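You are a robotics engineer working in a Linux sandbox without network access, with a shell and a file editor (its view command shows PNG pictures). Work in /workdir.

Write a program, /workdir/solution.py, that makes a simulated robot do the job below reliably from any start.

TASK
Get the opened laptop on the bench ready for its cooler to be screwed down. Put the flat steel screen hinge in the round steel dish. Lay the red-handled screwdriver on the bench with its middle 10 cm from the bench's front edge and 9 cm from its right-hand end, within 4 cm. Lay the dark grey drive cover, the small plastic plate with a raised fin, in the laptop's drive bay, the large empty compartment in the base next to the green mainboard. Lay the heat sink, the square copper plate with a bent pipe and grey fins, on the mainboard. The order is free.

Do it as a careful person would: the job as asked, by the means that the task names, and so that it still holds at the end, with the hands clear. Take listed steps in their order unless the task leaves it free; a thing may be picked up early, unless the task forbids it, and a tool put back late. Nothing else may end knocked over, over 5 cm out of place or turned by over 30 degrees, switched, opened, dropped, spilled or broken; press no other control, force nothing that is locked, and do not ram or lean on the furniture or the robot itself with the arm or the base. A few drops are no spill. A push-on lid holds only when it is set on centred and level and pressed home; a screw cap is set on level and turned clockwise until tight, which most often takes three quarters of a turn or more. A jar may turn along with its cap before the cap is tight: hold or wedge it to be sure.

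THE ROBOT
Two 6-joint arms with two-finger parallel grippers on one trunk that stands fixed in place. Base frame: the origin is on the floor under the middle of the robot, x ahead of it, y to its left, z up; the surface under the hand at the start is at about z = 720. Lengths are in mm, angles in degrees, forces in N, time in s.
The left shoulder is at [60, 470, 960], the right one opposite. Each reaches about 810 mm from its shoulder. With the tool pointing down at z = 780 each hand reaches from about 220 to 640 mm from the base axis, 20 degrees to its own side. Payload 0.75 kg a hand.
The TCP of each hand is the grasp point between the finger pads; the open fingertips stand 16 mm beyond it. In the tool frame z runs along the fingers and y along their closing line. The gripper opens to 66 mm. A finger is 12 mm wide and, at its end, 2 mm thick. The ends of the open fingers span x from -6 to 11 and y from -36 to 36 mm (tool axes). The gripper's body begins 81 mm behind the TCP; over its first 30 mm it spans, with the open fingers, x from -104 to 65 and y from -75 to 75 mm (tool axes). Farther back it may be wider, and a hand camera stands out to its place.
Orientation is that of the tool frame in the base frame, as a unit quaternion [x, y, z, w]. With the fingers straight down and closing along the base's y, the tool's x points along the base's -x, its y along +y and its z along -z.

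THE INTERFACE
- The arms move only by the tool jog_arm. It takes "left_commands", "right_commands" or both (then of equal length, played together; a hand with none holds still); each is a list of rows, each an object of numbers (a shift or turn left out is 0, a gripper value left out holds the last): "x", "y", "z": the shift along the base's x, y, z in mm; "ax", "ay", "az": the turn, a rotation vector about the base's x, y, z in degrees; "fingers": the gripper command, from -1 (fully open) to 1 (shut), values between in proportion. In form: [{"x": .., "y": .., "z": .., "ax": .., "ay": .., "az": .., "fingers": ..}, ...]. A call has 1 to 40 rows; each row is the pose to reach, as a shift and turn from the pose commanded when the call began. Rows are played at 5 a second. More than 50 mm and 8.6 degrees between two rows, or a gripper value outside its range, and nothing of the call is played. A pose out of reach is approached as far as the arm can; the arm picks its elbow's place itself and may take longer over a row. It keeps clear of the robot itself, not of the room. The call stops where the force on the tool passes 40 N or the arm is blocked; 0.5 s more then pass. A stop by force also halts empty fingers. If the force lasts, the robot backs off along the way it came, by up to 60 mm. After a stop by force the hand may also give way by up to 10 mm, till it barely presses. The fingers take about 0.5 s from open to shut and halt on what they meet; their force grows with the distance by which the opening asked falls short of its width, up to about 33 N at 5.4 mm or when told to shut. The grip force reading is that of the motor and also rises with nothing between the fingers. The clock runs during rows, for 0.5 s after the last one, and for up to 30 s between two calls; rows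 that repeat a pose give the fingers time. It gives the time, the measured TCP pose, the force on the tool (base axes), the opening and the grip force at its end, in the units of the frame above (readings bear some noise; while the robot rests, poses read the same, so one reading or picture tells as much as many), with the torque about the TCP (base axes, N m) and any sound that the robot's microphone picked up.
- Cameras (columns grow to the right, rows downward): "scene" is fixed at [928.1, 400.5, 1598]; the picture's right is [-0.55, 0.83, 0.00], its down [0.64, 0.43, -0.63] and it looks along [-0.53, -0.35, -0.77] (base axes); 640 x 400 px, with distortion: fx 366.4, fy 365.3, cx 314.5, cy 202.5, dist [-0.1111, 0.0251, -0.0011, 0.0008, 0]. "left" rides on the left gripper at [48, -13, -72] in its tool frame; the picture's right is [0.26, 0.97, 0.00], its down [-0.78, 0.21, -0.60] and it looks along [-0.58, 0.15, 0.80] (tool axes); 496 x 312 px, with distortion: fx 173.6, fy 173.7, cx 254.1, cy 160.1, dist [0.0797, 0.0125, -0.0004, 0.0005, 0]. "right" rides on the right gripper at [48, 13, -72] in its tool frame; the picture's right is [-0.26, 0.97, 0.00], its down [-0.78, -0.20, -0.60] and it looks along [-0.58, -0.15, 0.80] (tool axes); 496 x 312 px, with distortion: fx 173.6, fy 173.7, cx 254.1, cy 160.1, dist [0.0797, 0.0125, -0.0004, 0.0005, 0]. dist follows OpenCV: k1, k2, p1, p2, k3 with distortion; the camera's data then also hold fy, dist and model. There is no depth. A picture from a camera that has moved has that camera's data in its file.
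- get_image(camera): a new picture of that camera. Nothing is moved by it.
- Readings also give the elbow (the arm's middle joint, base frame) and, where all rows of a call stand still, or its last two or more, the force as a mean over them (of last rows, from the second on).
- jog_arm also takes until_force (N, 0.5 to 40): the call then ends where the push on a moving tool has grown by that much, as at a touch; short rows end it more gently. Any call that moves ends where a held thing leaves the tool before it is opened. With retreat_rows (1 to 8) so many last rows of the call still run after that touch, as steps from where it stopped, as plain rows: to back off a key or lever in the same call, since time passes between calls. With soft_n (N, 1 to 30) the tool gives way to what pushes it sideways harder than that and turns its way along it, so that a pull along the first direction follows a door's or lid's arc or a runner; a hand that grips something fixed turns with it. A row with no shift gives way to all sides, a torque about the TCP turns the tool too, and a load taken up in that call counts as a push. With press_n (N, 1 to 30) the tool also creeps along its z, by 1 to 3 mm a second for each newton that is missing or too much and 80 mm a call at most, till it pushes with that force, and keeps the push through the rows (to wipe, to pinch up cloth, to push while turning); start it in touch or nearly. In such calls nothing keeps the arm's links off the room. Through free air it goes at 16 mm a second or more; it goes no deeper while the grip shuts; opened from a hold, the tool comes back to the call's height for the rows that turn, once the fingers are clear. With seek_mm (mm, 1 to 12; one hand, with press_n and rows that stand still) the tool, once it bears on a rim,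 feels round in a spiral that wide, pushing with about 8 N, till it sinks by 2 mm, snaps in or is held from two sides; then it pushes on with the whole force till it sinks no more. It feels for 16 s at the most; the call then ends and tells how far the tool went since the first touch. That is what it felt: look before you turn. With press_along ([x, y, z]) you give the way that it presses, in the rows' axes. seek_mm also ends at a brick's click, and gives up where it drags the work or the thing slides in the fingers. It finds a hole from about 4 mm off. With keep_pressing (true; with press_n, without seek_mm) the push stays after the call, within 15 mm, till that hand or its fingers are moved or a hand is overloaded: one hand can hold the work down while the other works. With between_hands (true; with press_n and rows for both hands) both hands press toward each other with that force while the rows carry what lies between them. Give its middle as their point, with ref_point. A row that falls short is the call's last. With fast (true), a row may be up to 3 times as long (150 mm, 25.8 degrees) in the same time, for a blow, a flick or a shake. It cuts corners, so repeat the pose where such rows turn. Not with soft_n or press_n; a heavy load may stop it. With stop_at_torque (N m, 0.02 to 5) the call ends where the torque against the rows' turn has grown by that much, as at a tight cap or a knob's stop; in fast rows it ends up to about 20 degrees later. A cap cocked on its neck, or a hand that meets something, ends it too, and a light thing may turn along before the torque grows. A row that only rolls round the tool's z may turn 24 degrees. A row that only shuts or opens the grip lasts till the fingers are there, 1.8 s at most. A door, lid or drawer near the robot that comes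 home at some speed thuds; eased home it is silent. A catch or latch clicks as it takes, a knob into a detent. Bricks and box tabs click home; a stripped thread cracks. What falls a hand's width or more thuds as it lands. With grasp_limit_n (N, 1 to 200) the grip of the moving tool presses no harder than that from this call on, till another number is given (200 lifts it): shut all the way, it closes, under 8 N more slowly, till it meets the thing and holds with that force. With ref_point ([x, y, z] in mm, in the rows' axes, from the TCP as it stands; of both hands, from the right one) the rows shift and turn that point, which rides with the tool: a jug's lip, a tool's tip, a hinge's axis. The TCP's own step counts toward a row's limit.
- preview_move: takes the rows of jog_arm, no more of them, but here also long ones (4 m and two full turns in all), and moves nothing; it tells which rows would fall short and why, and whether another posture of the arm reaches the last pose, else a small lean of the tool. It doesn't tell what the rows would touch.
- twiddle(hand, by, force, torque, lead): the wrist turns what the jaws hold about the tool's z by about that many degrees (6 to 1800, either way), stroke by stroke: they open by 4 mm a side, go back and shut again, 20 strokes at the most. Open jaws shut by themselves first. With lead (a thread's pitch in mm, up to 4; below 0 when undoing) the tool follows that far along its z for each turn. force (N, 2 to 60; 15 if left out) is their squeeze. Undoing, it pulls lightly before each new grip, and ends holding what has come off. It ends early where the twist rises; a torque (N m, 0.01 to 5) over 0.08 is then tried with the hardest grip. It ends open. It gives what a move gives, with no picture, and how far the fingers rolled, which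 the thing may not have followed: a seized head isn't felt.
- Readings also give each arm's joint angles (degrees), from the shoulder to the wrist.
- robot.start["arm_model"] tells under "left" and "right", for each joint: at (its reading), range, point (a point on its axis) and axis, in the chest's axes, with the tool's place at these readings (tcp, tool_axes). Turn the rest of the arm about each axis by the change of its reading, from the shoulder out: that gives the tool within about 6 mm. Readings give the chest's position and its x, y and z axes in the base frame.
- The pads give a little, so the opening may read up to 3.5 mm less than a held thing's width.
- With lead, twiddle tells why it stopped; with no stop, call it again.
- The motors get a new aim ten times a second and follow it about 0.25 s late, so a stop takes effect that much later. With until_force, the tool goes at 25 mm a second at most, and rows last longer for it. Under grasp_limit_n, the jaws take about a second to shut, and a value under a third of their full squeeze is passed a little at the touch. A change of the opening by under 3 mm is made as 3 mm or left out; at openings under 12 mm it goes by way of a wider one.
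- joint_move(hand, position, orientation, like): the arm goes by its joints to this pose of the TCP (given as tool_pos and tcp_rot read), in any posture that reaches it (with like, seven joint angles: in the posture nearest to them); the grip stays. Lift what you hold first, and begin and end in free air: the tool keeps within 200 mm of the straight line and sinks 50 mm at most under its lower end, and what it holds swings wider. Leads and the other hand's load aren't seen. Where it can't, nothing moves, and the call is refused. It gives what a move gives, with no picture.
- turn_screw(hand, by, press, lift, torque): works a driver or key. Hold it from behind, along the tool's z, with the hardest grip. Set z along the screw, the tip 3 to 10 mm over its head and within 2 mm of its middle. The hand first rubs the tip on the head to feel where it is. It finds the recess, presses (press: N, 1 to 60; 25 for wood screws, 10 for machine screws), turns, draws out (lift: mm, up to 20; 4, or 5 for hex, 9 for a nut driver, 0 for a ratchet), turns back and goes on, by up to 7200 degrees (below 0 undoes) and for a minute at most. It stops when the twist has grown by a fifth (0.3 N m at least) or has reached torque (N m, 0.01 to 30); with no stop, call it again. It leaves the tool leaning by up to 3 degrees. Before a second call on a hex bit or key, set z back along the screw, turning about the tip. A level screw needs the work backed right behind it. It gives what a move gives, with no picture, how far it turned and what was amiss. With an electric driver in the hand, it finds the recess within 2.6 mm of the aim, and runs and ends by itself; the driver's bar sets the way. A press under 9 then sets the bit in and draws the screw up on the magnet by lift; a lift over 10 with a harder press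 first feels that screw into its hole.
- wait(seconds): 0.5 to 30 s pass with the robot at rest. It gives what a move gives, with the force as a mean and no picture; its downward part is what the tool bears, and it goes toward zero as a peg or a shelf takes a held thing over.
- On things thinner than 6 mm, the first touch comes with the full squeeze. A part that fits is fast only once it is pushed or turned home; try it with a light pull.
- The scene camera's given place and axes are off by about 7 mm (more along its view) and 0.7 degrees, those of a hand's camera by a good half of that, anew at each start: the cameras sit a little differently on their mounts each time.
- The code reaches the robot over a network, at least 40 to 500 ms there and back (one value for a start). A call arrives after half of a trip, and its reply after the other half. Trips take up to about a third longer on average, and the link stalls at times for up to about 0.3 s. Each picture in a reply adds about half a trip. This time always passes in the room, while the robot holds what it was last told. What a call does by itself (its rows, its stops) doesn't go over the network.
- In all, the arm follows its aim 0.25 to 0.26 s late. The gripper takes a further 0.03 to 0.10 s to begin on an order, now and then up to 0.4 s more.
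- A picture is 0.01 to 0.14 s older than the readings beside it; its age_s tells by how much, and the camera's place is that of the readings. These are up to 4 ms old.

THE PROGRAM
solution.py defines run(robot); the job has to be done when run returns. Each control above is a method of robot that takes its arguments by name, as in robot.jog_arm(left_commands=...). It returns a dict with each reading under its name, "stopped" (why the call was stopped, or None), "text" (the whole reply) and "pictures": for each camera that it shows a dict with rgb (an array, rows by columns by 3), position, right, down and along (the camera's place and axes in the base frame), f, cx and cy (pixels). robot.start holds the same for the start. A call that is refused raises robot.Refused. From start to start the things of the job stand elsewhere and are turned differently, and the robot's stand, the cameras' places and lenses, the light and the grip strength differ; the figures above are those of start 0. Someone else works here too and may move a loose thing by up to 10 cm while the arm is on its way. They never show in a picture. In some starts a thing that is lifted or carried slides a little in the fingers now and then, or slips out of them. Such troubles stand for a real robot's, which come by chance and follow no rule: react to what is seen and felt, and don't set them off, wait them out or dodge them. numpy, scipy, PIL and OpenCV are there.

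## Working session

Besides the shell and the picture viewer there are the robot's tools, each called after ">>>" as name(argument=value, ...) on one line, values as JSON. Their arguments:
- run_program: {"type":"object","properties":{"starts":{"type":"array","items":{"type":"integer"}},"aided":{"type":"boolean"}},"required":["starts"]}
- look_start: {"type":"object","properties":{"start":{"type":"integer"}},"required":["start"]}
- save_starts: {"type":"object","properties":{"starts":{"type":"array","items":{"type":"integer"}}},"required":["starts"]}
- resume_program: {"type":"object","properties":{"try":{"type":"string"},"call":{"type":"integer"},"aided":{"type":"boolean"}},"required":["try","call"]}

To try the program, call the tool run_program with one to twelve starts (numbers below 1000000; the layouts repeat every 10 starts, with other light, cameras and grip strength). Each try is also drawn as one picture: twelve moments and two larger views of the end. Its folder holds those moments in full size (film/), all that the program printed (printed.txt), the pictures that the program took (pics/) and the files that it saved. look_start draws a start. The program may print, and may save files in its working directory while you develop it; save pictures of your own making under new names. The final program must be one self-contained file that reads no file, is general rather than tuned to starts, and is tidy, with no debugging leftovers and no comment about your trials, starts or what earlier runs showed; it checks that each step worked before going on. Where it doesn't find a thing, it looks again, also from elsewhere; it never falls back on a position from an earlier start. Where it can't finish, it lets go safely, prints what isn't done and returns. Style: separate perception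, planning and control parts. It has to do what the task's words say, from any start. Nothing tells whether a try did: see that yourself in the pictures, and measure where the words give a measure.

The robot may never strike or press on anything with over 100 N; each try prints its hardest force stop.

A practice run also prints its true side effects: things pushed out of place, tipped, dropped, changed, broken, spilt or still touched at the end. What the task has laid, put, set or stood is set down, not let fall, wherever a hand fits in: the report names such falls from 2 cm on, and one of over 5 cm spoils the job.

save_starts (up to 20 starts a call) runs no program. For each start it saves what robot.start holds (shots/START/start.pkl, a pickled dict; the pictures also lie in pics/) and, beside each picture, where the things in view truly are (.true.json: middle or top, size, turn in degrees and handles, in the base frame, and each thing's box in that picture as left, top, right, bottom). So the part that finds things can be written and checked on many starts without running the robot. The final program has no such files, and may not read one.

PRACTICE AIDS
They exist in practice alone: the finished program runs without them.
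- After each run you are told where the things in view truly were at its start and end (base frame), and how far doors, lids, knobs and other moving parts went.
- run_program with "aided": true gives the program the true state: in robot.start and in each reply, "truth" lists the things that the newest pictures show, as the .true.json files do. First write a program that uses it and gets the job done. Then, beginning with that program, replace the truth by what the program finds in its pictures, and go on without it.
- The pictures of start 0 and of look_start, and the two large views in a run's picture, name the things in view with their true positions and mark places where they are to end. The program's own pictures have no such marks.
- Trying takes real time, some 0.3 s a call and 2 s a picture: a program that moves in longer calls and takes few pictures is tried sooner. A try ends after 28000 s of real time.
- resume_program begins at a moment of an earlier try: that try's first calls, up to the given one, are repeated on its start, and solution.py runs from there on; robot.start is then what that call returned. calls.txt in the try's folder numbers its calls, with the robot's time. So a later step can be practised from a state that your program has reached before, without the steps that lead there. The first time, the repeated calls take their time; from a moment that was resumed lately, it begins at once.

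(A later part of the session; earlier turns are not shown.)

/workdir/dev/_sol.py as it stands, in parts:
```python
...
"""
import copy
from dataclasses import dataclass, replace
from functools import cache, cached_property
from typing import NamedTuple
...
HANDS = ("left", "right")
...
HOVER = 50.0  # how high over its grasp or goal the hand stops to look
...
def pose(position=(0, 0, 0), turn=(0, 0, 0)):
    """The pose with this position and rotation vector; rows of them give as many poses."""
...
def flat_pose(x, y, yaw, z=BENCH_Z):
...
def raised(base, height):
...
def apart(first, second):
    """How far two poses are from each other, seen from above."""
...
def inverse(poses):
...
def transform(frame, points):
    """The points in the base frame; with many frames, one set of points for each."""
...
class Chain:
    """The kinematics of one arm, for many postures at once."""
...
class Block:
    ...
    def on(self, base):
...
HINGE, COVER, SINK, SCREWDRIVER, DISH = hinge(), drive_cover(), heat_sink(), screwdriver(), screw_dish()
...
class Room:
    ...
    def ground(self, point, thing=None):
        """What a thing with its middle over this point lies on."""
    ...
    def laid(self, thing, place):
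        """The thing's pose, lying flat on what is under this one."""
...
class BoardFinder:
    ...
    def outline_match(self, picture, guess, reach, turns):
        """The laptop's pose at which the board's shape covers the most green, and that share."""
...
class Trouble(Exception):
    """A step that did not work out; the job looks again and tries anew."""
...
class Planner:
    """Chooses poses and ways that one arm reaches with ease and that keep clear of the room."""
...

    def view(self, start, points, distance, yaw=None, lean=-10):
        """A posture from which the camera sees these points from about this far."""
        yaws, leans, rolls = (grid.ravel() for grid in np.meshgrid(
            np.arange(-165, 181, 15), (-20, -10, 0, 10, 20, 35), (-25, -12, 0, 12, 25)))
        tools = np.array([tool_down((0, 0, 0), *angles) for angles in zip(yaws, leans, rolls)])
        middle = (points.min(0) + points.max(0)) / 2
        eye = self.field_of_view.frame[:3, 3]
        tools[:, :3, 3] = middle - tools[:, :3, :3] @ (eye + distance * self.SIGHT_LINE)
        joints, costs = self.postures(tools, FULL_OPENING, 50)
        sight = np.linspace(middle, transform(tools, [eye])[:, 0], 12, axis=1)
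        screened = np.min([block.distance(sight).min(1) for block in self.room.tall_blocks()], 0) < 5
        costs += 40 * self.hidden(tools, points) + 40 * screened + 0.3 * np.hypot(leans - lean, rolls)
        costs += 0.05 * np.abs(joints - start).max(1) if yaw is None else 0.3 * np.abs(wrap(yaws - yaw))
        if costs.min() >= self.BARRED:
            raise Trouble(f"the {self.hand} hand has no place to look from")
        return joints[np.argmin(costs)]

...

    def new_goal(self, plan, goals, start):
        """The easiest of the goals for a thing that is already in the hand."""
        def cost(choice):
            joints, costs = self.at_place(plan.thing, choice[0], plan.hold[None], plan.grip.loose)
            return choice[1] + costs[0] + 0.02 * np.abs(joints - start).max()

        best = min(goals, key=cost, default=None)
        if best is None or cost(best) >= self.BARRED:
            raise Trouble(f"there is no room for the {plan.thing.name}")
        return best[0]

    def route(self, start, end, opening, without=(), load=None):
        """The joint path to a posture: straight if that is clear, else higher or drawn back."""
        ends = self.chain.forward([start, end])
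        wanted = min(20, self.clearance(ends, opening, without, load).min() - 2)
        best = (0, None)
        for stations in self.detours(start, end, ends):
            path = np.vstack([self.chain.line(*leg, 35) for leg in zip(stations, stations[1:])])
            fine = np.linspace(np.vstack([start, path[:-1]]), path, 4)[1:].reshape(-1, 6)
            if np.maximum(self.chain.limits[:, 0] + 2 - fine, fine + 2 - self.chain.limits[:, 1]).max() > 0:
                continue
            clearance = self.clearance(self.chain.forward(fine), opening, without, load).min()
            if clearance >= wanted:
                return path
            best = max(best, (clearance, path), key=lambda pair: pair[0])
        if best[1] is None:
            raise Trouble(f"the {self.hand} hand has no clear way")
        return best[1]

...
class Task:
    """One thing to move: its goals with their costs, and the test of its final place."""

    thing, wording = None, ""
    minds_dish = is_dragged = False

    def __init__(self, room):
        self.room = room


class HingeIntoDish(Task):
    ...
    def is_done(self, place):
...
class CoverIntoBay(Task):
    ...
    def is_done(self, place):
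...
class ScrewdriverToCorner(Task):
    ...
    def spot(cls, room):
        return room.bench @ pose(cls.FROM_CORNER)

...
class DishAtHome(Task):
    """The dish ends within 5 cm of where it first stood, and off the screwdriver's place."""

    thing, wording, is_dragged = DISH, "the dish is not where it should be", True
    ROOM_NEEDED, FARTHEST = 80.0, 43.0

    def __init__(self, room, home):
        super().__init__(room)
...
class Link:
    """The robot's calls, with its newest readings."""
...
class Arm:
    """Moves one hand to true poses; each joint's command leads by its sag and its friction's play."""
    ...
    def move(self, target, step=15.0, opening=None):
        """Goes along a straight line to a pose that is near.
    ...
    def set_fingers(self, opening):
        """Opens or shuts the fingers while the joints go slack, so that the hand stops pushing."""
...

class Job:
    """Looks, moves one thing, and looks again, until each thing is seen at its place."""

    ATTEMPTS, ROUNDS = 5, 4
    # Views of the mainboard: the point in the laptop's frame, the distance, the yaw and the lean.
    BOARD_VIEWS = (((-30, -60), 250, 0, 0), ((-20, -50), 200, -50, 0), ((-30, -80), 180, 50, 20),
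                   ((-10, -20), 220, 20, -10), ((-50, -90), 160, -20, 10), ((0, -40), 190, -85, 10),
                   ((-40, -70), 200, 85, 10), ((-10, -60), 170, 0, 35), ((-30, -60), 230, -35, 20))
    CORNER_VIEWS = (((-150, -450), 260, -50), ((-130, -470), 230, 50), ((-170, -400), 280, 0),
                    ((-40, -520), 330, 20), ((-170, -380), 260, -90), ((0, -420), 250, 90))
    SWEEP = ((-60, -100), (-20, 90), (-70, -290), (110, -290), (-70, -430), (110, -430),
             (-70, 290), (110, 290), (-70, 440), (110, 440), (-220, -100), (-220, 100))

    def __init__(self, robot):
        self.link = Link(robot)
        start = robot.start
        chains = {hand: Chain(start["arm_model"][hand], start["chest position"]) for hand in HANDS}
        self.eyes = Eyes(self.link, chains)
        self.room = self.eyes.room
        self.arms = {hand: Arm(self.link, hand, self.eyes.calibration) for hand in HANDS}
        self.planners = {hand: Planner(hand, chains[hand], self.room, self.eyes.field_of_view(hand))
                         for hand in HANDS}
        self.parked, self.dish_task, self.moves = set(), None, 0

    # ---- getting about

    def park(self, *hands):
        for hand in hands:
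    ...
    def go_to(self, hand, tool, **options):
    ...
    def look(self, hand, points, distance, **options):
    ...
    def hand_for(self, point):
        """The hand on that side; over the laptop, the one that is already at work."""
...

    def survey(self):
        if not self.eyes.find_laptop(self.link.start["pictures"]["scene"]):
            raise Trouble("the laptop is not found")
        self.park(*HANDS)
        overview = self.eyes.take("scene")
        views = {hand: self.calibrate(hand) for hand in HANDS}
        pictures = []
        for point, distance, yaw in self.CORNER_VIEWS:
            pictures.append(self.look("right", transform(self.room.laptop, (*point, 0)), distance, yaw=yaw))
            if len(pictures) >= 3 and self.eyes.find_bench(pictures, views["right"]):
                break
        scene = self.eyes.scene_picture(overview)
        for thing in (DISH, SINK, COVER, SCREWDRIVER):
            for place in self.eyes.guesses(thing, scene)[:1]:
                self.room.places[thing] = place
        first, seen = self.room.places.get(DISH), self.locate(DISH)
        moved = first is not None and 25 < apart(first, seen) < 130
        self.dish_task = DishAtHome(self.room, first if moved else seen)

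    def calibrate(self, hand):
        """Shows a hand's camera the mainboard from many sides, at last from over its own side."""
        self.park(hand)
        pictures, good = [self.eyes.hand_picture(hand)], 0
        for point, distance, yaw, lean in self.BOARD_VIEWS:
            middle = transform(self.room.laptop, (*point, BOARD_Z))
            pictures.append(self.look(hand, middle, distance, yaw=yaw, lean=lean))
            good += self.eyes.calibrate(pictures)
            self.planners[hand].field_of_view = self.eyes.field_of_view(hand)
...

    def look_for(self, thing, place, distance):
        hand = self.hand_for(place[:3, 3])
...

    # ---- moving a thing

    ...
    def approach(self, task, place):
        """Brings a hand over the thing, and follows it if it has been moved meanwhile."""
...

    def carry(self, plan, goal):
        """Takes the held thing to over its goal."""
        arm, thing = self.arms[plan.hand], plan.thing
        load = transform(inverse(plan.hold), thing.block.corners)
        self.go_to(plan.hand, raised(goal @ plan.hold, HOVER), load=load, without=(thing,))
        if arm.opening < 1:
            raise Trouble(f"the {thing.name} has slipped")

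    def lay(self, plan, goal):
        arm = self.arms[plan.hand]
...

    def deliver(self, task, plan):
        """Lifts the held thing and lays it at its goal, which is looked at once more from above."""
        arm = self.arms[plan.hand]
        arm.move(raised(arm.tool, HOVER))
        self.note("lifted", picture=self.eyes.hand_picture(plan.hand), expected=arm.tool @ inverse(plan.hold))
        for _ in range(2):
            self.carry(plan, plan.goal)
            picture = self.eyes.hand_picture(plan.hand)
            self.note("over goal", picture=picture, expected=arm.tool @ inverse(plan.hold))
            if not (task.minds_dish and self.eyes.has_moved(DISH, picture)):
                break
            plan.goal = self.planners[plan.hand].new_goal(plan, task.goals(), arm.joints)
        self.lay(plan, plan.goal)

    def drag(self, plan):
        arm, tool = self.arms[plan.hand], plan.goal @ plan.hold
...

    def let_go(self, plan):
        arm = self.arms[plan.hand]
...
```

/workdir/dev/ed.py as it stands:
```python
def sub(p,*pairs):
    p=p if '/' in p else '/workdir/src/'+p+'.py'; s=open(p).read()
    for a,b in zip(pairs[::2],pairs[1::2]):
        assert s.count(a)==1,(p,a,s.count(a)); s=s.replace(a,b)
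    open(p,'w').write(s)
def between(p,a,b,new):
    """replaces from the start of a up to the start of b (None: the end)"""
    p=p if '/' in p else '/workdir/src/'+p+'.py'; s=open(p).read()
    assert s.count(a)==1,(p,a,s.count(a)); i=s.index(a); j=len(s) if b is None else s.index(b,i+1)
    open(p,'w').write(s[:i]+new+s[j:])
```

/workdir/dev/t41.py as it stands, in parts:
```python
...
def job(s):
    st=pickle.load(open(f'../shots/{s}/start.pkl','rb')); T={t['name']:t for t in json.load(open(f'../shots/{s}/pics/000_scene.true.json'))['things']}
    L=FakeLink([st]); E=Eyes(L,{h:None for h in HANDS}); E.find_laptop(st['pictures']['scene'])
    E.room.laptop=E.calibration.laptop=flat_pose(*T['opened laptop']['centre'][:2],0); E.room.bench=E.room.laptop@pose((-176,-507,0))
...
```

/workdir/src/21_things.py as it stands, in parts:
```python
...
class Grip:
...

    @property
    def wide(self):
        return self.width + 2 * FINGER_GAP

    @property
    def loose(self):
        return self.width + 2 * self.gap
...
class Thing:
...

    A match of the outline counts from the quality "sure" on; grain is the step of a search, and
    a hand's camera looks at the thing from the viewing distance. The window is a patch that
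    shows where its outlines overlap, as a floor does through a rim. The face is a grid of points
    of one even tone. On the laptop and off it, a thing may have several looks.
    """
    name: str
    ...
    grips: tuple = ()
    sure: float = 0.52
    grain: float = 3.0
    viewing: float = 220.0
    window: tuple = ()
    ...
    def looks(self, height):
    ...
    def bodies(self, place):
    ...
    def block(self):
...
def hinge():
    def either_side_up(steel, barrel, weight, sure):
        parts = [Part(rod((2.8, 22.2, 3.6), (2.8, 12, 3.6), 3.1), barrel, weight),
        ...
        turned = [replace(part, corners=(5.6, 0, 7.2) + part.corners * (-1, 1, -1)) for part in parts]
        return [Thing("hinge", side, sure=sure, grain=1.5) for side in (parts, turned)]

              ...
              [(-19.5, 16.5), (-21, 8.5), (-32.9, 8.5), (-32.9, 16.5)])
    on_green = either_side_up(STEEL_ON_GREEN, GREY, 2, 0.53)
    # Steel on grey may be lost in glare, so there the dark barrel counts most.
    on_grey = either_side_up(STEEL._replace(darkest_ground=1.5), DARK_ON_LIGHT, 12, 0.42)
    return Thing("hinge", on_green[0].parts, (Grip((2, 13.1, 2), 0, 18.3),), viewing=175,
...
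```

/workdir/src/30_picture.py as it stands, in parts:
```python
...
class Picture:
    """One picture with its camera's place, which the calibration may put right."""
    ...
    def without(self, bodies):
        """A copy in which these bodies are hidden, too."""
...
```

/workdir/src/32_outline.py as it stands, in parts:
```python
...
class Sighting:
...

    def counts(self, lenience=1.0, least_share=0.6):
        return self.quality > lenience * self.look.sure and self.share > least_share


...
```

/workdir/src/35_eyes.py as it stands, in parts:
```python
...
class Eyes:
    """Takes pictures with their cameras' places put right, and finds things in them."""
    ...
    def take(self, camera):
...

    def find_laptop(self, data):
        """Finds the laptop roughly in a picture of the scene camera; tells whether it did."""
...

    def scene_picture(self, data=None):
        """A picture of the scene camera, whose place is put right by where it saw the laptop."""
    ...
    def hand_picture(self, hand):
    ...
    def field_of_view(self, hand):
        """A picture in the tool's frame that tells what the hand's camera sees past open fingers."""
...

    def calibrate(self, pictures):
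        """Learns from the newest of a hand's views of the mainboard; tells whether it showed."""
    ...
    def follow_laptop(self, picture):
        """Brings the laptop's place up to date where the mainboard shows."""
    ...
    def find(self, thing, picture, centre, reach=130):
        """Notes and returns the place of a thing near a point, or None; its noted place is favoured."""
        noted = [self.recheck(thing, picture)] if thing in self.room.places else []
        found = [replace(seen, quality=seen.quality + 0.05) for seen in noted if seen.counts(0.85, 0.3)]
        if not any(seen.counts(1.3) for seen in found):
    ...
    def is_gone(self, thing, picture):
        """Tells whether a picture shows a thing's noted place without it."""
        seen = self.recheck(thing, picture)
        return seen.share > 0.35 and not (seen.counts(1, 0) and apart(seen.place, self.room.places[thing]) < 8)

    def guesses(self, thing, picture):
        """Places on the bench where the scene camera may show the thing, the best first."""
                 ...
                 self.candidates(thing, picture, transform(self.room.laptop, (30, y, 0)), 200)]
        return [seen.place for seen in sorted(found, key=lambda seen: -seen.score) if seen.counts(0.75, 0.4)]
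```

```bash
cd /workdir/dev; python3 - <<'E'
from ed import *
sub('21_things','''    A match of the outline counts from the quality "sure" on; grain is the step of a search, and
    a hand's camera looks at the thing from the viewing distance. The window is a patch that
    shows where its outlines overlap, as a floor does through a rim. The face is a grid of points
    of one even tone. On the laptop and off it, a thing may have several looks.
''','''    A match of the outline counts from the quality "sure" and the share "shown" on. Grain is the
    step of a search, and a hand's camera looks at the thing from the viewing distance. The window
    is a patch that shows where its outlines overlap, as a floor does through a rim. The face is a
    grid of points of one even tone. On the laptop and off it, a thing may have several looks.
''','''    sure: float = 0.52
''','''    sure: float = 0.52
    shown: float = 0.6
''','weight, sure):','weight, **limits):','side, sure=sure, grain=1.5)','side, grain=1.5, **limits)','GREY, 2, 0.53)','GREY, 2)','12, 0.42)','12, sure=0.4, shown=0.85)')
sub('32_outline','''    def counts(self, lenience=1.0, least_share=0.6):
        return self.quality > lenience * self.look.sure and self.share > least_share
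''','''    def counts(self, of_quality=1.0, of_share=1.0):
        return self.quality > of_quality * self.look.sure and self.share > of_share * self.look.shown
''')
sub('35_eyes','seen.counts(0.85, 0.3)','seen.counts(0.85, 0.6)','seen.counts(0.75, 0.4)','seen.counts(0.75, 0.7)','not (seen.counts(1, 0) and apart(seen.place, self.room.places[thing]) < 8)','not (seen.counts(0.8, 0) and apart(seen.place, self.room.places[thing]) < 10)')
between('50_plan','    def new_goal(','    def route(','')
sub('50_plan','yaw=None, lean=-10):','yaw=None, lean=10):')
sub('51_tasks','''    minds_dish = is_dragged = False
''','''    minds_dish = is_dragged = has_fallen = False
''','''        return room.bench @ pose(cls.FROM_CORNER)''','''        if room.bench is None:
            raise Trouble("the bench's corner is not found")
        return room.bench @ pose(cls.FROM_CORNER)''','80.0, 43.0','80.0, 41.0')
between('70_job','class Job:','    # ---- getting about','''class Job:
    """Looks, moves one thing, and looks again, until each thing is seen at its place."""

    ATTEMPTS, ROUNDS = 6, 4
    # Views: the point in the laptop's frame, the camera's distance, the tool's yaw and its lean.
    BOARD_VIEWS = (((-30, -60), 250, 0, 0), ((-20, -50), 200, -50, 0), ((-30, -80), 180, 50, 20),
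                   ((-10, -20), 220, 20, -10), ((-50, -90), 160, -20, 10), ((0, -40), 190, -85, 10),
                   ((-40, -70), 200, 85, 10), ((-10, -60), 170, 0, 35), ((-30, -60), 230, -35, 20))
    CORNER_VIEWS = (((-150, -450), 260, -50, -10), ((-130, -470), 230, 50, -10), ((-170, -400), 280, 0, -10),
                    ((-40, -520), 330, 20, -10), ((-170, -380), 260, -90, -10), ((0, -420), 250, 90, -10))
    SWEEP = ((-60, -100), (-20, 90), (-70, -290), (110, -290), (-70, -430), (110, -430),
             (-70, 290), (110, 290), (-70, 440), (110, 440), (-70, 590), (110, 590))

    def __init__(self, robot):
        self.link = Link(robot)
        start = robot.start
        chains = {hand: Chain(start["arm_model"][hand], start["chest position"]) for hand in HANDS}
        self.eyes = Eyes(self.link, chains)
        self.room = self.eyes.room
        self.arms = {hand: Arm(self.link, hand, self.eyes.calibration) for hand in HANDS}
        self.planners = {hand: Planner(hand, chains[hand], self.room, self.eyes.field_of_view(hand))
                         for hand in HANDS}
        self.tasks = [kind(self.room) for kind in (HingeIntoDish, ScrewdriverToCorner, SinkOntoBoard, CoverIntoBay)]
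        self.undone = list(self.tasks)
        self.parked, self.dish_task, self.moves = set(), None, 0

''')
between('70_job','    def survey(self)','    def calibrate(self','''    def survey(self):
        """Finds the laptop, calibrates both arms on it, and finds the bench and the loose things."""
        if not any(self.eyes.find_laptop(self.eyes.take(camera)) for camera in ("scene", *HANDS)):
            raise Trouble("the laptop is not found")
        self.park(*HANDS)
        overview = self.eyes.take("scene")
        self.eyes.align_scene(overview)
        views = {hand: self.calibrate(hand) for hand in HANDS}
        self.find_bench(views["right"])
        scene = self.eyes.scene_picture(overview)
        for thing in (DISH, SINK, COVER, SCREWDRIVER):
            for place in self.eyes.guesses(thing, scene)[:1]:
                self.room.places[thing] = place
        first, seen = self.room.places.get(DISH), self.locate(DISH)
        was_moved = first is not None and 25 < apart(first, seen) < 130
        self.dish_task = DishAtHome(self.room, first if was_moved else seen)

    def find_bench(self, earlier):
        pictures = []
        for point, distance, yaw, lean in self.CORNER_VIEWS:
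            middle = transform(self.room.laptop, (*point, 0))
            pictures.append(self.look("right", middle, distance, yaw=yaw, lean=lean))
            if len(pictures) >= 3 and self.eyes.find_bench(pictures, earlier):
                return
        raise Trouble("the bench's corner is not found")

''')
sub('51_tasks','''        if room.bench is None:
            raise Trouble("the bench's corner is not found")
''','')
between('70_job','    def look_for(self','    # ---- moving a thing','''    def look_for(self, thing, place, distance, lean):
        hand = self.hand_for(place[:3, 3])
        picture = self.look(hand, transform(place, thing.corners), distance, lean=lean)
        if self.room.ground(place[:3, 3]) == "base":
            self.eyes.follow_laptop(picture)
        return self.eyes.find(thing, picture, place[:3, 3])

    def leads(self, thing):
        """Places at which to look for a thing, with the distance and lean, the likeliest first."""
        sweep = [self.room.laid(thing, self.room.laptop @ pose((*point, 0))) for point in self.SWEEP]
        last = self.room.places.get(thing, sweep[0])
        yield last, thing.viewing, 10
        yield last, 1.3 * thing.viewing, -10
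        self.room.places.pop(thing, None)
        self.park(*HANDS)
        for place in self.eyes.guesses(thing, self.eyes.scene_picture())[:2]:
            yield place, thing.viewing, 10
        for place in sorted(sweep, key=lambda place: apart(place, last)):
            yield place, 1.2 * thing.viewing, 0

    def locate(self, thing):
        for lead in self.leads(thing):
            with suppress(Trouble):
                place = self.look_for(thing, *lead)
                if place is not None:
                    return place
        raise Trouble(f"the {thing.name} is not found")

''')
between('70_job','    def carry(self','    def lay(self','''    def carry(self, plan, goal):
        """Takes the held thing to over its goal."""
        arm, thing = self.arms[plan.hand], plan.thing
        load = transform(inverse(plan.hold), thing.block.corners)
        self.go_to(plan.hand, raised(goal @ plan.hold, HOVER), load=load, without=(thing,))
        if arm.is_empty:
            raise Trouble(f"the {thing.name} has slipped")

''')
between('70_job','    def deliver(self','    def drag(self','''    def deliver(self, task, plan):
        """Lifts the held thing and lays it at its goal, unless the dish has been moved meanwhile."""
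        arm = self.arms[plan.hand]
        arm.move(raised(arm.tool, HOVER))
        self.carry(plan, plan.goal)
        self.note("over goal", expected=arm.tool @ inverse(plan.hold))
        if task.minds_dish:
            picture = self.eyes.hand_picture(plan.hand).without(plan.thing.bodies(arm.tool @ inverse(plan.hold)))
            if self.eyes.is_gone(DISH, picture):
                raise Trouble("the dish has been moved")
        self.lay(plan, plan.goal)

''')
between('70_job','    def let_go(self',None,'''    def put_back(self, plan, place):
        """Sets a thing that hangs in the air down where it came from, or else right below."""
        arm = self.arms[plan.hand]
        try:
            self.carry(plan, place)
        except Trouble:
            place = self.room.laid(plan.thing, arm.tool @ inverse(plan.hold))
        if not arm.is_empty:
            self.lay(plan, place)

    def let_go(self, plan):
        arm = self.arms[plan.hand]
        self.room.places[plan.thing] = self.room.laid(plan.thing, arm.tool @ inverse(plan.hold))
        arm.set_fingers(max(plan.grip.loose, arm.opening + 8))
        arm.move(raised(arm.tool, HOVER))

    def move_thing(self, task, place):
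        task.has_fallen = False
        plan, place = self.approach(task, place)
        arm = self.arms[plan.hand]
        self.moves += 1
        try:
            self.take(plan, place)
            if task.is_dragged:
                self.drag(plan)
            else:
                self.deliver(task, plan)
        except Trouble:
            held = arm.tool @ inverse(plan.hold)
            task.has_fallen = arm.is_empty and not task.is_dragged
            if not arm.is_empty and held[2, 3] > self.room.laid(plan.thing, held)[2, 3] + 18:
                self.put_back(plan, place)
            raise
        finally:
            self.let_go(plan)

    def do(self, task):
        """Works at a task till its thing is seen at its place, laid and not fallen there."""
        for attempts_left in reversed(range(self.ATTEMPTS + 1)):
            try:
                if task.minds_dish and not self.do(self.dish_task) and DISH not in self.room.places:
                    return False
                place = self.locate(task.thing)
                if task.is_done(place) and not (task.has_fallen and attempts_left):
                    return True
                if attempts_left:
                    self.move_thing(task, place)
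            except Trouble as trouble:
                print(f"{task.thing.name}: {trouble}")
                if task.thing not in self.room.places:
                    break
        return False

    def note(self, *arguments, **options):
        pass

    def work(self):
        """Goes through the tasks until a whole round has moved nothing."""
        if self.dish_task is None:
            self.survey()
        for _ in range(self.ROUNDS):
            moves = self.moves
            self.undone = [task for task in self.tasks if not self.do(task)]
            if self.moves == moves:
                break
        self.park(*HANDS)

    def run(self):
        for _ in range(3):
            try:
                self.work()
                break
            except Trouble as trouble:
                print(trouble)
        undone = "; ".join(task.wording for task in self.undone)
        print(f"Not done: {undone}." if undone else "All four things are at their places.")


def run(robot):
    Job(robot).run()
''')
sub('00_head','import copy\n','import copy\nfrom contextlib import suppress\n')
sub('60_arm','''    @property
    def push(self)''','''    @property
    def is_empty(self):
        return self.opening < 1

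    @property
    def push(self)''')
between('35_eyes','    def find_laptop(','    def scene_picture','''    def laptop_in(self, data):
        place, share = self.board.outline_match(Picture(data), flat_pose(450, 50, 0), 300, np.arange(-24, 25, 2))
        return place if share > 0.45 else None

    def find_laptop(self, data):
        """Finds the laptop roughly in a picture; tells whether it did."""
        self.room.laptop = self.calibration.laptop = self.laptop_in(data)
        return self.room.laptop is not None

    def align_scene(self, data):
        """Notes where the scene camera sees the laptop."""
        seen = self.laptop_in(data)
        self.scene_laptop = self.room.laptop if seen is None else seen

''')
sub('/workdir/dev/t41.py',"E.find_laptop(st['pictures']['scene'])","E.find_laptop(st['pictures']['scene']); E.scene_laptop=E.room.laptop")
E
cat t50.py
```

```text
from lib import *
TN={HINGE:'steel screen hinge',COVER:'grey drive cover',SINK:'copper heat sink',SCREWDRIVER:'red screwdriver',DISH:'screw dish'}
class R: pass
def setup(s):
    r=R(); r.start=pickle.load(open(f'../shots/{s}/start.pkl','rb')); T={t['name']:t for t in json.load(open(f'../shots/{s}/pics/000_scene.true.json'))['things']}
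    J=Job(r); room=J.room; room.laptop=flat_pose(*T['opened laptop']['centre'][:2],0); room.bench=room.laptop@pose((-176,-506,0))
    for th,n in TN.items():
        if th is HINGE: room.places[th]=room.laptop@pose((-86.8,-124.7,BOARD_Z))
        else: room.places[th]=flat_pose(*T[n]['centre'][:2],0 if th.is_round else T[n]['yaw'])
    return J
if __name__=='__main__':
  for s in range(10):
    J=setup(s); room=J.room; out=f'{s}'; t0=time.time()
    q={h:J.arms[h].joints for h in HANDS}
    for h in HANDS:
        P=J.planners[h]
        for point,distance,yaw,lean in J.BOARD_VIEWS[:6]:
            e=P.view(q[h],transform(room.laptop,[(*point,BOARD_Z)]),distance,yaw=yaw,lean=lean); P.route(q[h],e,66); q[h]=e
    for kind in (DishAtHome,HingeIntoDish,ScrewdriverToCorner,SinkOntoBoard,CoverIntoBay):
        task=kind(room); th=task.thing; place=room.places[th]
        if task.is_done(place): continue
        try: p=J.plan(task,place)
        except Trouble as e: out+=f'\n   {e}'; continue
        P=J.planners[p.hand]; ch=P.chain
        v=P.view(q[p.hand],transform(place,th.corners),210); r0=P.route(q[p.hand],v,66)
        a=ch.posture(raised(place@p.hold,HOVER))[0][0]; r1=P.route(v,a,66); b=ch.posture(raised(p.goal@p.hold,HOVER))[0][0]
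        load=transform(inverse(p.hold),th.block.corners)
        r2=P.route(a,b,20,(th,),load); q[p.hand]=b
        c=[P.clearance((x@p.hold)[None],p.grip.width+k*FINGER_GAP,(th,room.ground(x[:3,3],th)[0]))[0] for x,k in((place,2),(p.goal,1))]
        g=inverse(room.laptop)@p.goal
        out+=f'\n   {th.name[:6]:6} {p.hand[0]} c{p.cost:5.1f} lean{np.degrees(np.arcsin(-p.hold[2,0])):4.0f} roll{np.degrees(np.arcsin(p.hold[2,1])):4.0f} clr {c[0]:4.0f}{c[1]:4.0f} goal {g[:2,3].round()} {yaw_of(g):.0f} rows {len(r0)} {len(r1)} {len(r2)} zmax {ch.forward(r2)[:,2,3].max()-720:.0f} rclr {P.clearance(ch.forward(r2),20,(th,),load).min():.0f} J3 {a[2]:.0f} {b[2]:.0f} J6 {a[5]:.0f} {b[5]:.0f}'
        if th is SCREWDRIVER: out+=f' off {apart(p.goal,task.spot(room)):.0f}'
        room.places[th]=p.goal
        if not task.is_done(p.goal): out+=' NOT DONE'
    print(out,f'{time.time()-t0:.0f}s')
```

```bash
cd /workdir; ls src dev; wc -l src/*; cat dev/build.py dev/dbg.py dev/x3.py dev/t50.py
```

```text
dev:
P007.pkl
T1.png
T3.png
T4.png
_sol.py
base.py
base2.py
build.py
dbg.py
e1.py
e2.py
e3.py
e4.py
ed.py
fm_005_start0_left.npy
fm_005_start0_right.npy
fm_005_start18_left.npy
fm_005_start18_right.npy
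fm_005_start2_left.npy
fm_005_start2_right.npy
fm_005_start9_left.npy
fm_005_start9_right.npy
gauge.npy
geo.py
ims_dish.pkl
ims_driv.pkl
ims_heat.pkl
ims_hing.pkl
ims_scre.pkl
kin.py
lib.py
m.png
m0.png
m1.png
m2.png
mkset.py
mont.py
proxy.py
rbuild.py
replay.py
res_dish.pkl
res_driv.pkl
res_heat.pkl
res_hing.pkl
res_scre.pkl
set.pkl
t1.py
t10.py
t11.py
t12.py
t13.py
t2.py
t20.py
t21.py
t22.py
t23.py
t24.py
t25.py
t26.py
t27.py
t28.py
t29.py
t3.py
t30.py
t31.py
t32.py
t33.py
t34.py
t4.py
t40.py
t41.py
t42.py
t43.py
t44.py
t45.py
t5.py
t50.py
t51.py
t52.py
t53.py
t54.py
t6.py
t60.py
t61.py
t62.py
t7.py
t70.py
t71.py
t72.py
t73.py
t74.py
t75.py
t76.py
t77.py
t8.py
t80.py
t81.py
t82.py
t9.py
tc.py
tt.py
ve.py
views.pkl
views1.pkl
views2.pkl
views3.pkl
views4.pkl
x1.py
x2.py
x3.py

src:
00_head.py
10_geometry.py
20_shapes.py
21_things.py
22_room.py
30_picture.py
31_board.py
32_outline.py
33_calib.py
34_bench.py
35_eyes.py
50_plan.py
51_tasks.py
60_arm.py
70_job.py
   25 src/00_head.py
  207 src/10_geometry.py
   41 src/20_shapes.py
  169 src/21_things.py
   41 src/22_room.py
  132 src/30_picture.py
  113 src/31_board.py
  178 src/32_outline.py
   70 src/33_calib.py
   33 src/34_bench.py
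  159 src/35_eyes.py
  126 src/50_plan.py
  100 src/51_tasks.py
  149 src/60_arm.py
  289 src/70_job.py
 1832 total
import glob,sys
def source(extra=(),upto='99'):
    return ''.join(open(f).read() for f in sorted(glob.glob('/workdir/src/*.py')) if f.split('/')[-1][:2]<=upto)+''.join(open(f).read() for f in extra)
if __name__=='__main__':
    open('/workdir/solution.py','w').write(source(sys.argv[1:]).rstrip()+'\n')


# ---- dev only
import pickle, time, traceback
np.set_printoptions(suppress=True, precision=1, linewidth=200)
LOG=[]; EV=[]; TRUTH={}; JOB=[]; VERBOSE=False
TN={'hinge':'steel screen hinge','drive cover':'grey drive cover','heat sink':'copper heat sink','screwdriver':'red screwdriver','dish':'screw dish'}
class Proxy:
    def __init__(s,r): s._r=r; s.start=r.start; LOG.append(dict(r.start))
    def __getattr__(s,name):
        f=getattr(s._r,name)
        if not callable(f) or isinstance(f,type): return f
        def g(**kw):
            if JOB: LOG[-1]['state']=snapshot(JOB[0])
            rep=f(**kw); d=dict(rep); d['call']=(name,kw); LOG.append(d)
            for t in d.get('truth') or []: TRUTH[t['name']]=(len(LOG)-1,t)
            return rep
        return g
def snapshot(j):
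    c=j.eyes.calibration; r=j.room
    return copy.deepcopy(dict(errors=c.errors,mounts=c.mounts,claptop=c.laptop,scene=j.eyes.scene_laptop,laptop=r.laptop,bench=r.bench,
        places={t.name:p for t,p in r.places.items()},lead={h:a.lead for h,a in j.arms.items()},parked=j.parked,command={h:a.command for h,a in j.arms.items()},
        readings={k:v for k,v in j.link.readings.items() if k not in ('pictures','truth','text','arm_model')}))
def restore(j,s):
    c=j.eyes.calibration; r=j.room
    c.errors,c.mounts,c.laptop,j.eyes.scene_laptop,r.laptop,r.bench=(s[k] for k in ('errors','mounts','claptop','scene','laptop','bench'))
    r.places={t:s['places'][t.name] for t in (HINGE,COVER,SINK,SCREWDRIVER,DISH) if t.name in s['places']}
    for h in HANDS: j.arms[h].lead=s['lead'][h]; j.planners[h].field_of_view=j.eyes.field_of_view(h)
    j.parked=s['parked']; j.link.readings=s['readings']
    for h,a in j.arms.items(): a.command=s['command'][h] if 'command' in s else a.readings+a.lead-a.sag_and_play(a.readings)[0]
def tr(thing):
    i,t=TRUTH.get(TN[thing.name],(None,None))
    if t is None: return ''
    return f" T{'' if i==len(LOG)-1 else '(old)'} {np.array(t['centre'])} y{t['yaw']+(90 if thing is HINGE else 0):.0f} t{t['tilt']} z{t['foot_top_z'][0]}"
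def say(*a): print(f'[{len(LOG)-1}]',*a)
def fp(p): return 'None' if p is None else f'{p[:3,3]} y{yaw_of(p):.0f} t{tilt_of(p):.0f}'
def ev(kind,**k):
    if 'picture' in k:
        p=k.pop('picture'); k.update(frame=p.frame,hand=p.hand,joints=p.joints,pic=p.index,clear=np.packbits(p.clear>0.5))
    EV.append(dict(kind=kind,call=len(LOG)-1,**k))
def wrap_method(cls,name,after):
    f=getattr(cls,name)
    def g(self,*a,**k):
        r=f(self,*a,**k); after(self,r,*a,**k); return r
    setattr(cls,name,g)
wrap_method(Job,'__init__',lambda self,r,*a: JOB.append(self))
def _hp(self,r,*a): r.index=len(LOG)-1
wrap_method(Eyes,'hand_picture',_hp); wrap_method(Eyes,'scene_picture',_hp)
def _cand(self,r,thing,picture,centre,reach,*a,**k):
    ev('cand',thing=thing.name,picture=picture,centre=centre,reach=reach,found=[(s.place,s.quality,s.share) for s in r],laptop=self.room.laptop,places={t.name:p for t,p in self.room.places.items()})
    if picture.hand: say('find',thing.name,(fp(r[0].place)+f' q{r[0].quality:.2f} s{r[0].share:.2f}') if r else 'NONE',tr(thing))
wrap_method(Eyes,'candidates',_cand)
def _fb(self,r,pictures,others):
    for p in pictures: ev('bench',picture=p,laptop=self.room.laptop)
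    T={t['name']:t for t in LOG[0].get('truth') or []}
    c=self.calibration
    say('bench',len(pictures),r and fp(self.room.bench),'laptop',fp(self.room.laptop),'T',T and T['opened laptop']['centre'],[(c.mount(h)-c.given_mounts[h])[:3,3] for h in HANDS],[c.errors[h][6:9] for h in HANDS])
wrap_method(Eyes,'find_bench',_fb)
def _cal(self,r,pictures):
    if not r: say('no board',pictures[-1].hand,len(pictures))
wrap_method(Eyes,'calibrate',_cal)
def _plan(self,r,task,place):
    z=r.hold[:3,2]; say('plan',task.thing.name,r.hand,f'w{r.grip.width}',f'cost {r.cost:.1f} lean {np.degrees(np.arcsin(-r.hold[2,0])):.0f} roll {np.degrees(np.arcsin(r.hold[2,1])):.0f} goal',fp(inverse(self.room.laptop)@r.goal))
    self.thing=task.thing; self.hand=r.hand
wrap_method(Job,'plan',_plan)
def note(self,what,**k):
    s=f'open {self.arms[self.hand].opening}'
    if 'miss' in k: s+=f" miss {k['miss']} f {self.link.readings[self.hand+'_contact_force']}"
    if 'expected' in k: s+=f" exp {fp(k['expected'])}"+tr(self.thing)
    say(what,s); ev(what,thing=self.thing.name,opening=self.arms[self.hand].opening,laptop=self.room.laptop,**k)
Job.note=note
_follow=Arm.follow
def follow(self,path,*a,**k):
    q0=self.joints; l0=self.lead
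    try: _follow(self,path,*a,**k)
    finally:
        if VERBOSE: say('  f',self.hand[0],'aim',transform(self.chain.forward(path[-1]),FINGERTIP),'miss',self.miss(self.chain.forward(path[-1])),'f',self.link.readings[self.hand+'_contact_force'])
        ev('follow',hand=self.hand,q0=q0,lead=l0,path=path,q1=self.joints,force=self.link.readings[self.hand+'_contact_force'])
Arm.follow=follow
_run=run
def run(robot):
    t0=time.process_time()
    try: _run(Proxy(robot))
    except Exception: traceback.print_exc(); print(traceback.format_exc())
    finally:
        print('calls',len(LOG),'pics',sum('pictures' in d and bool(d['pictures']) for d in LOG),'cpu',round(time.process_time()-t0))
        pickle.dump((LOG,EV),open('log.pkl','wb'))
# data collection: wrong or failed finds are replaced by the truth
Job.ATTEMPTS=3; Job.ROUNDS=1
def true_place(room,thing):
    i,t=TRUTH.get(TN[thing.name],(None,None))
    if i!=len(LOG)-1: return None
    g=room.laptop[:3,3]*0+GAUGE[0]
    return room.laid(thing,flat_pose(t['centre'][0]+g[0],t['centre'][1]+g[1],0 if thing is DISH else t['yaw']+(90 if thing is HINGE else 0)))
GAUGE=[np.zeros(3)]
def _g(self,r,*a):
    T={t['name']:t for t in LOG[0]['truth']}; GAUGE[0]=self.room.laptop[:3,3]-T['opened laptop']['centre']
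wrap_method(Eyes,'find_bench',_g)
_find=Eyes.find
def find(self,thing,picture,centre,reach=130):
    r=_find(self,thing,picture,centre,reach); t=true_place(self.room,thing)
    if t is not None and norm(t[:2,3]-centre[:2])<reach and picture.sample(transform(t,thing.corners))[1].mean()>0.4 and (r is None or apart(r,t)>9 or abs(yaw_of(inverse(r)@t))>12):
        say('  !! WRONG',thing.name); r=self.room.places[thing]=t
    return r
Eyes.find=find
_do=Job.do
def do(self,task):
    r=_do(self,task)
    if task.thing is HINGE and r:
        for yaw,d,lean in ((0,170,-10),(70,150,10),(-60,200,-10)):
            self.note('indish',picture=self.look('right',self.room.places[DISH][:3,3]+(0,0,15),d,yaw=yaw,lean=lean),expected=true_place(self.room,HINGE))
    return r
Job.do=do
_fbench=Eyes.find_bench
def find_bench(self,near,others):
    if len(near)<len(Job.CORNER_VIEWS): return False
    r=_fbench(self,near,others); t=self.calibration.laptop@pose((-176,-507,0))
    if not r or apart(self.room.bench,t)>7: say('  !! WRONG bench'); self.room.bench=t
    return True
Eyes.find_bench=find_bench
from lib import *
TN={HINGE:'steel screen hinge',COVER:'grey drive cover',SINK:'copper heat sink',SCREWDRIVER:'red screwdriver',DISH:'screw dish'}
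class R: pass
def setup(s):
    r=R(); r.start=pickle.load(open(f'../shots/{s}/start.pkl','rb')); T={t['name']:t for t in json.load(open(f'../shots/{s}/pics/000_scene.true.json'))['things']}
    J=Job(r); room=J.room; room.laptop=flat_pose(*T['opened laptop']['centre'][:2],0); room.bench=room.laptop@pose((-176,-506,0))
    for th,n in TN.items():
        if th is HINGE: room.places[th]=room.laptop@pose((-86.8,-124.7,BOARD_Z))
        else: room.places[th]=flat_pose(*T[n]['centre'][:2],0 if th.is_round else T[n]['yaw'])
    return J
if __name__=='__main__':
  for s in range(10):
    J=setup(s); room=J.room; out=f'{s}'; t0=time.time()
    q={h:J.arms[h].joints for h in HANDS}
    for h in HANDS:
        P=J.planners[h]
        for point,distance,yaw,lean in J.BOARD_VIEWS[:6]:
            e=P.view(q[h],transform(room.laptop,[(*point,BOARD_Z)]),distance,yaw=yaw,lean=lean); P.route(q[h],e,66); q[h]=e
    for kind in (DishAtHome,HingeIntoDish,ScrewdriverToCorner,SinkOntoBoard,CoverIntoBay):
        task=kind(room); th=task.thing; place=room.places[th]
        if task.is_done(place): continue
        try: p=J.plan(task,place)
        except Trouble as e: out+=f'\n   {e}'; continue
        P=J.planners[p.hand]; ch=P.chain
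        v=P.view(q[p.hand],transform(place,th.corners),210); r0=P.route(q[p.hand],v,66)
        a=ch.posture(raised(place@p.hold,HOVER))[0][0]; r1=P.route(v,a,66); b=ch.posture(raised(p.goal@p.hold,HOVER))[0][0]
        load=transform(inverse(p.hold),th.block.corners)
        r2=P.route(a,b,20,(th,),load); q[p.hand]=b
        c=[P.clearance((x@p.hold)[None],p.grip.width+k*FINGER_GAP,(th,room.ground(x[:3,3],th)[0]))[0] for x,k in((place,2),(p.goal,1))]
        g=inverse(room.laptop)@p.goal
        out+=f'\n   {th.name[:6]:6} {p.hand[0]} c{p.cost:5.1f} lean{np.degrees(np.arcsin(-p.hold[2,0])):4.0f} roll{np.degrees(np.arcsin(p.hold[2,1])):4.0f} clr {c[0]:4.0f}{c[1]:4.0f} goal {g[:2,3].round()} {yaw_of(g):.0f} rows {len(r0)} {len(r1)} {len(r2)} zmax {ch.forward(r2)[:,2,3].max()-720:.0f} rclr {P.clearance(ch.forward(r2),20,(th,),load).min():.0f} J3 {a[2]:.0f} {b[2]:.0f} J6 {a[5]:.0f} {b[5]:.0f}'
        if th is SCREWDRIVER: out+=f' off {apart(p.goal,task.spot(room)):.0f}'
        room.places[th]=p.goal
        if not task.is_done(p.goal): out+=' NOT DONE'
    print(out,f'{time.time()-t0:.0f}s')
```

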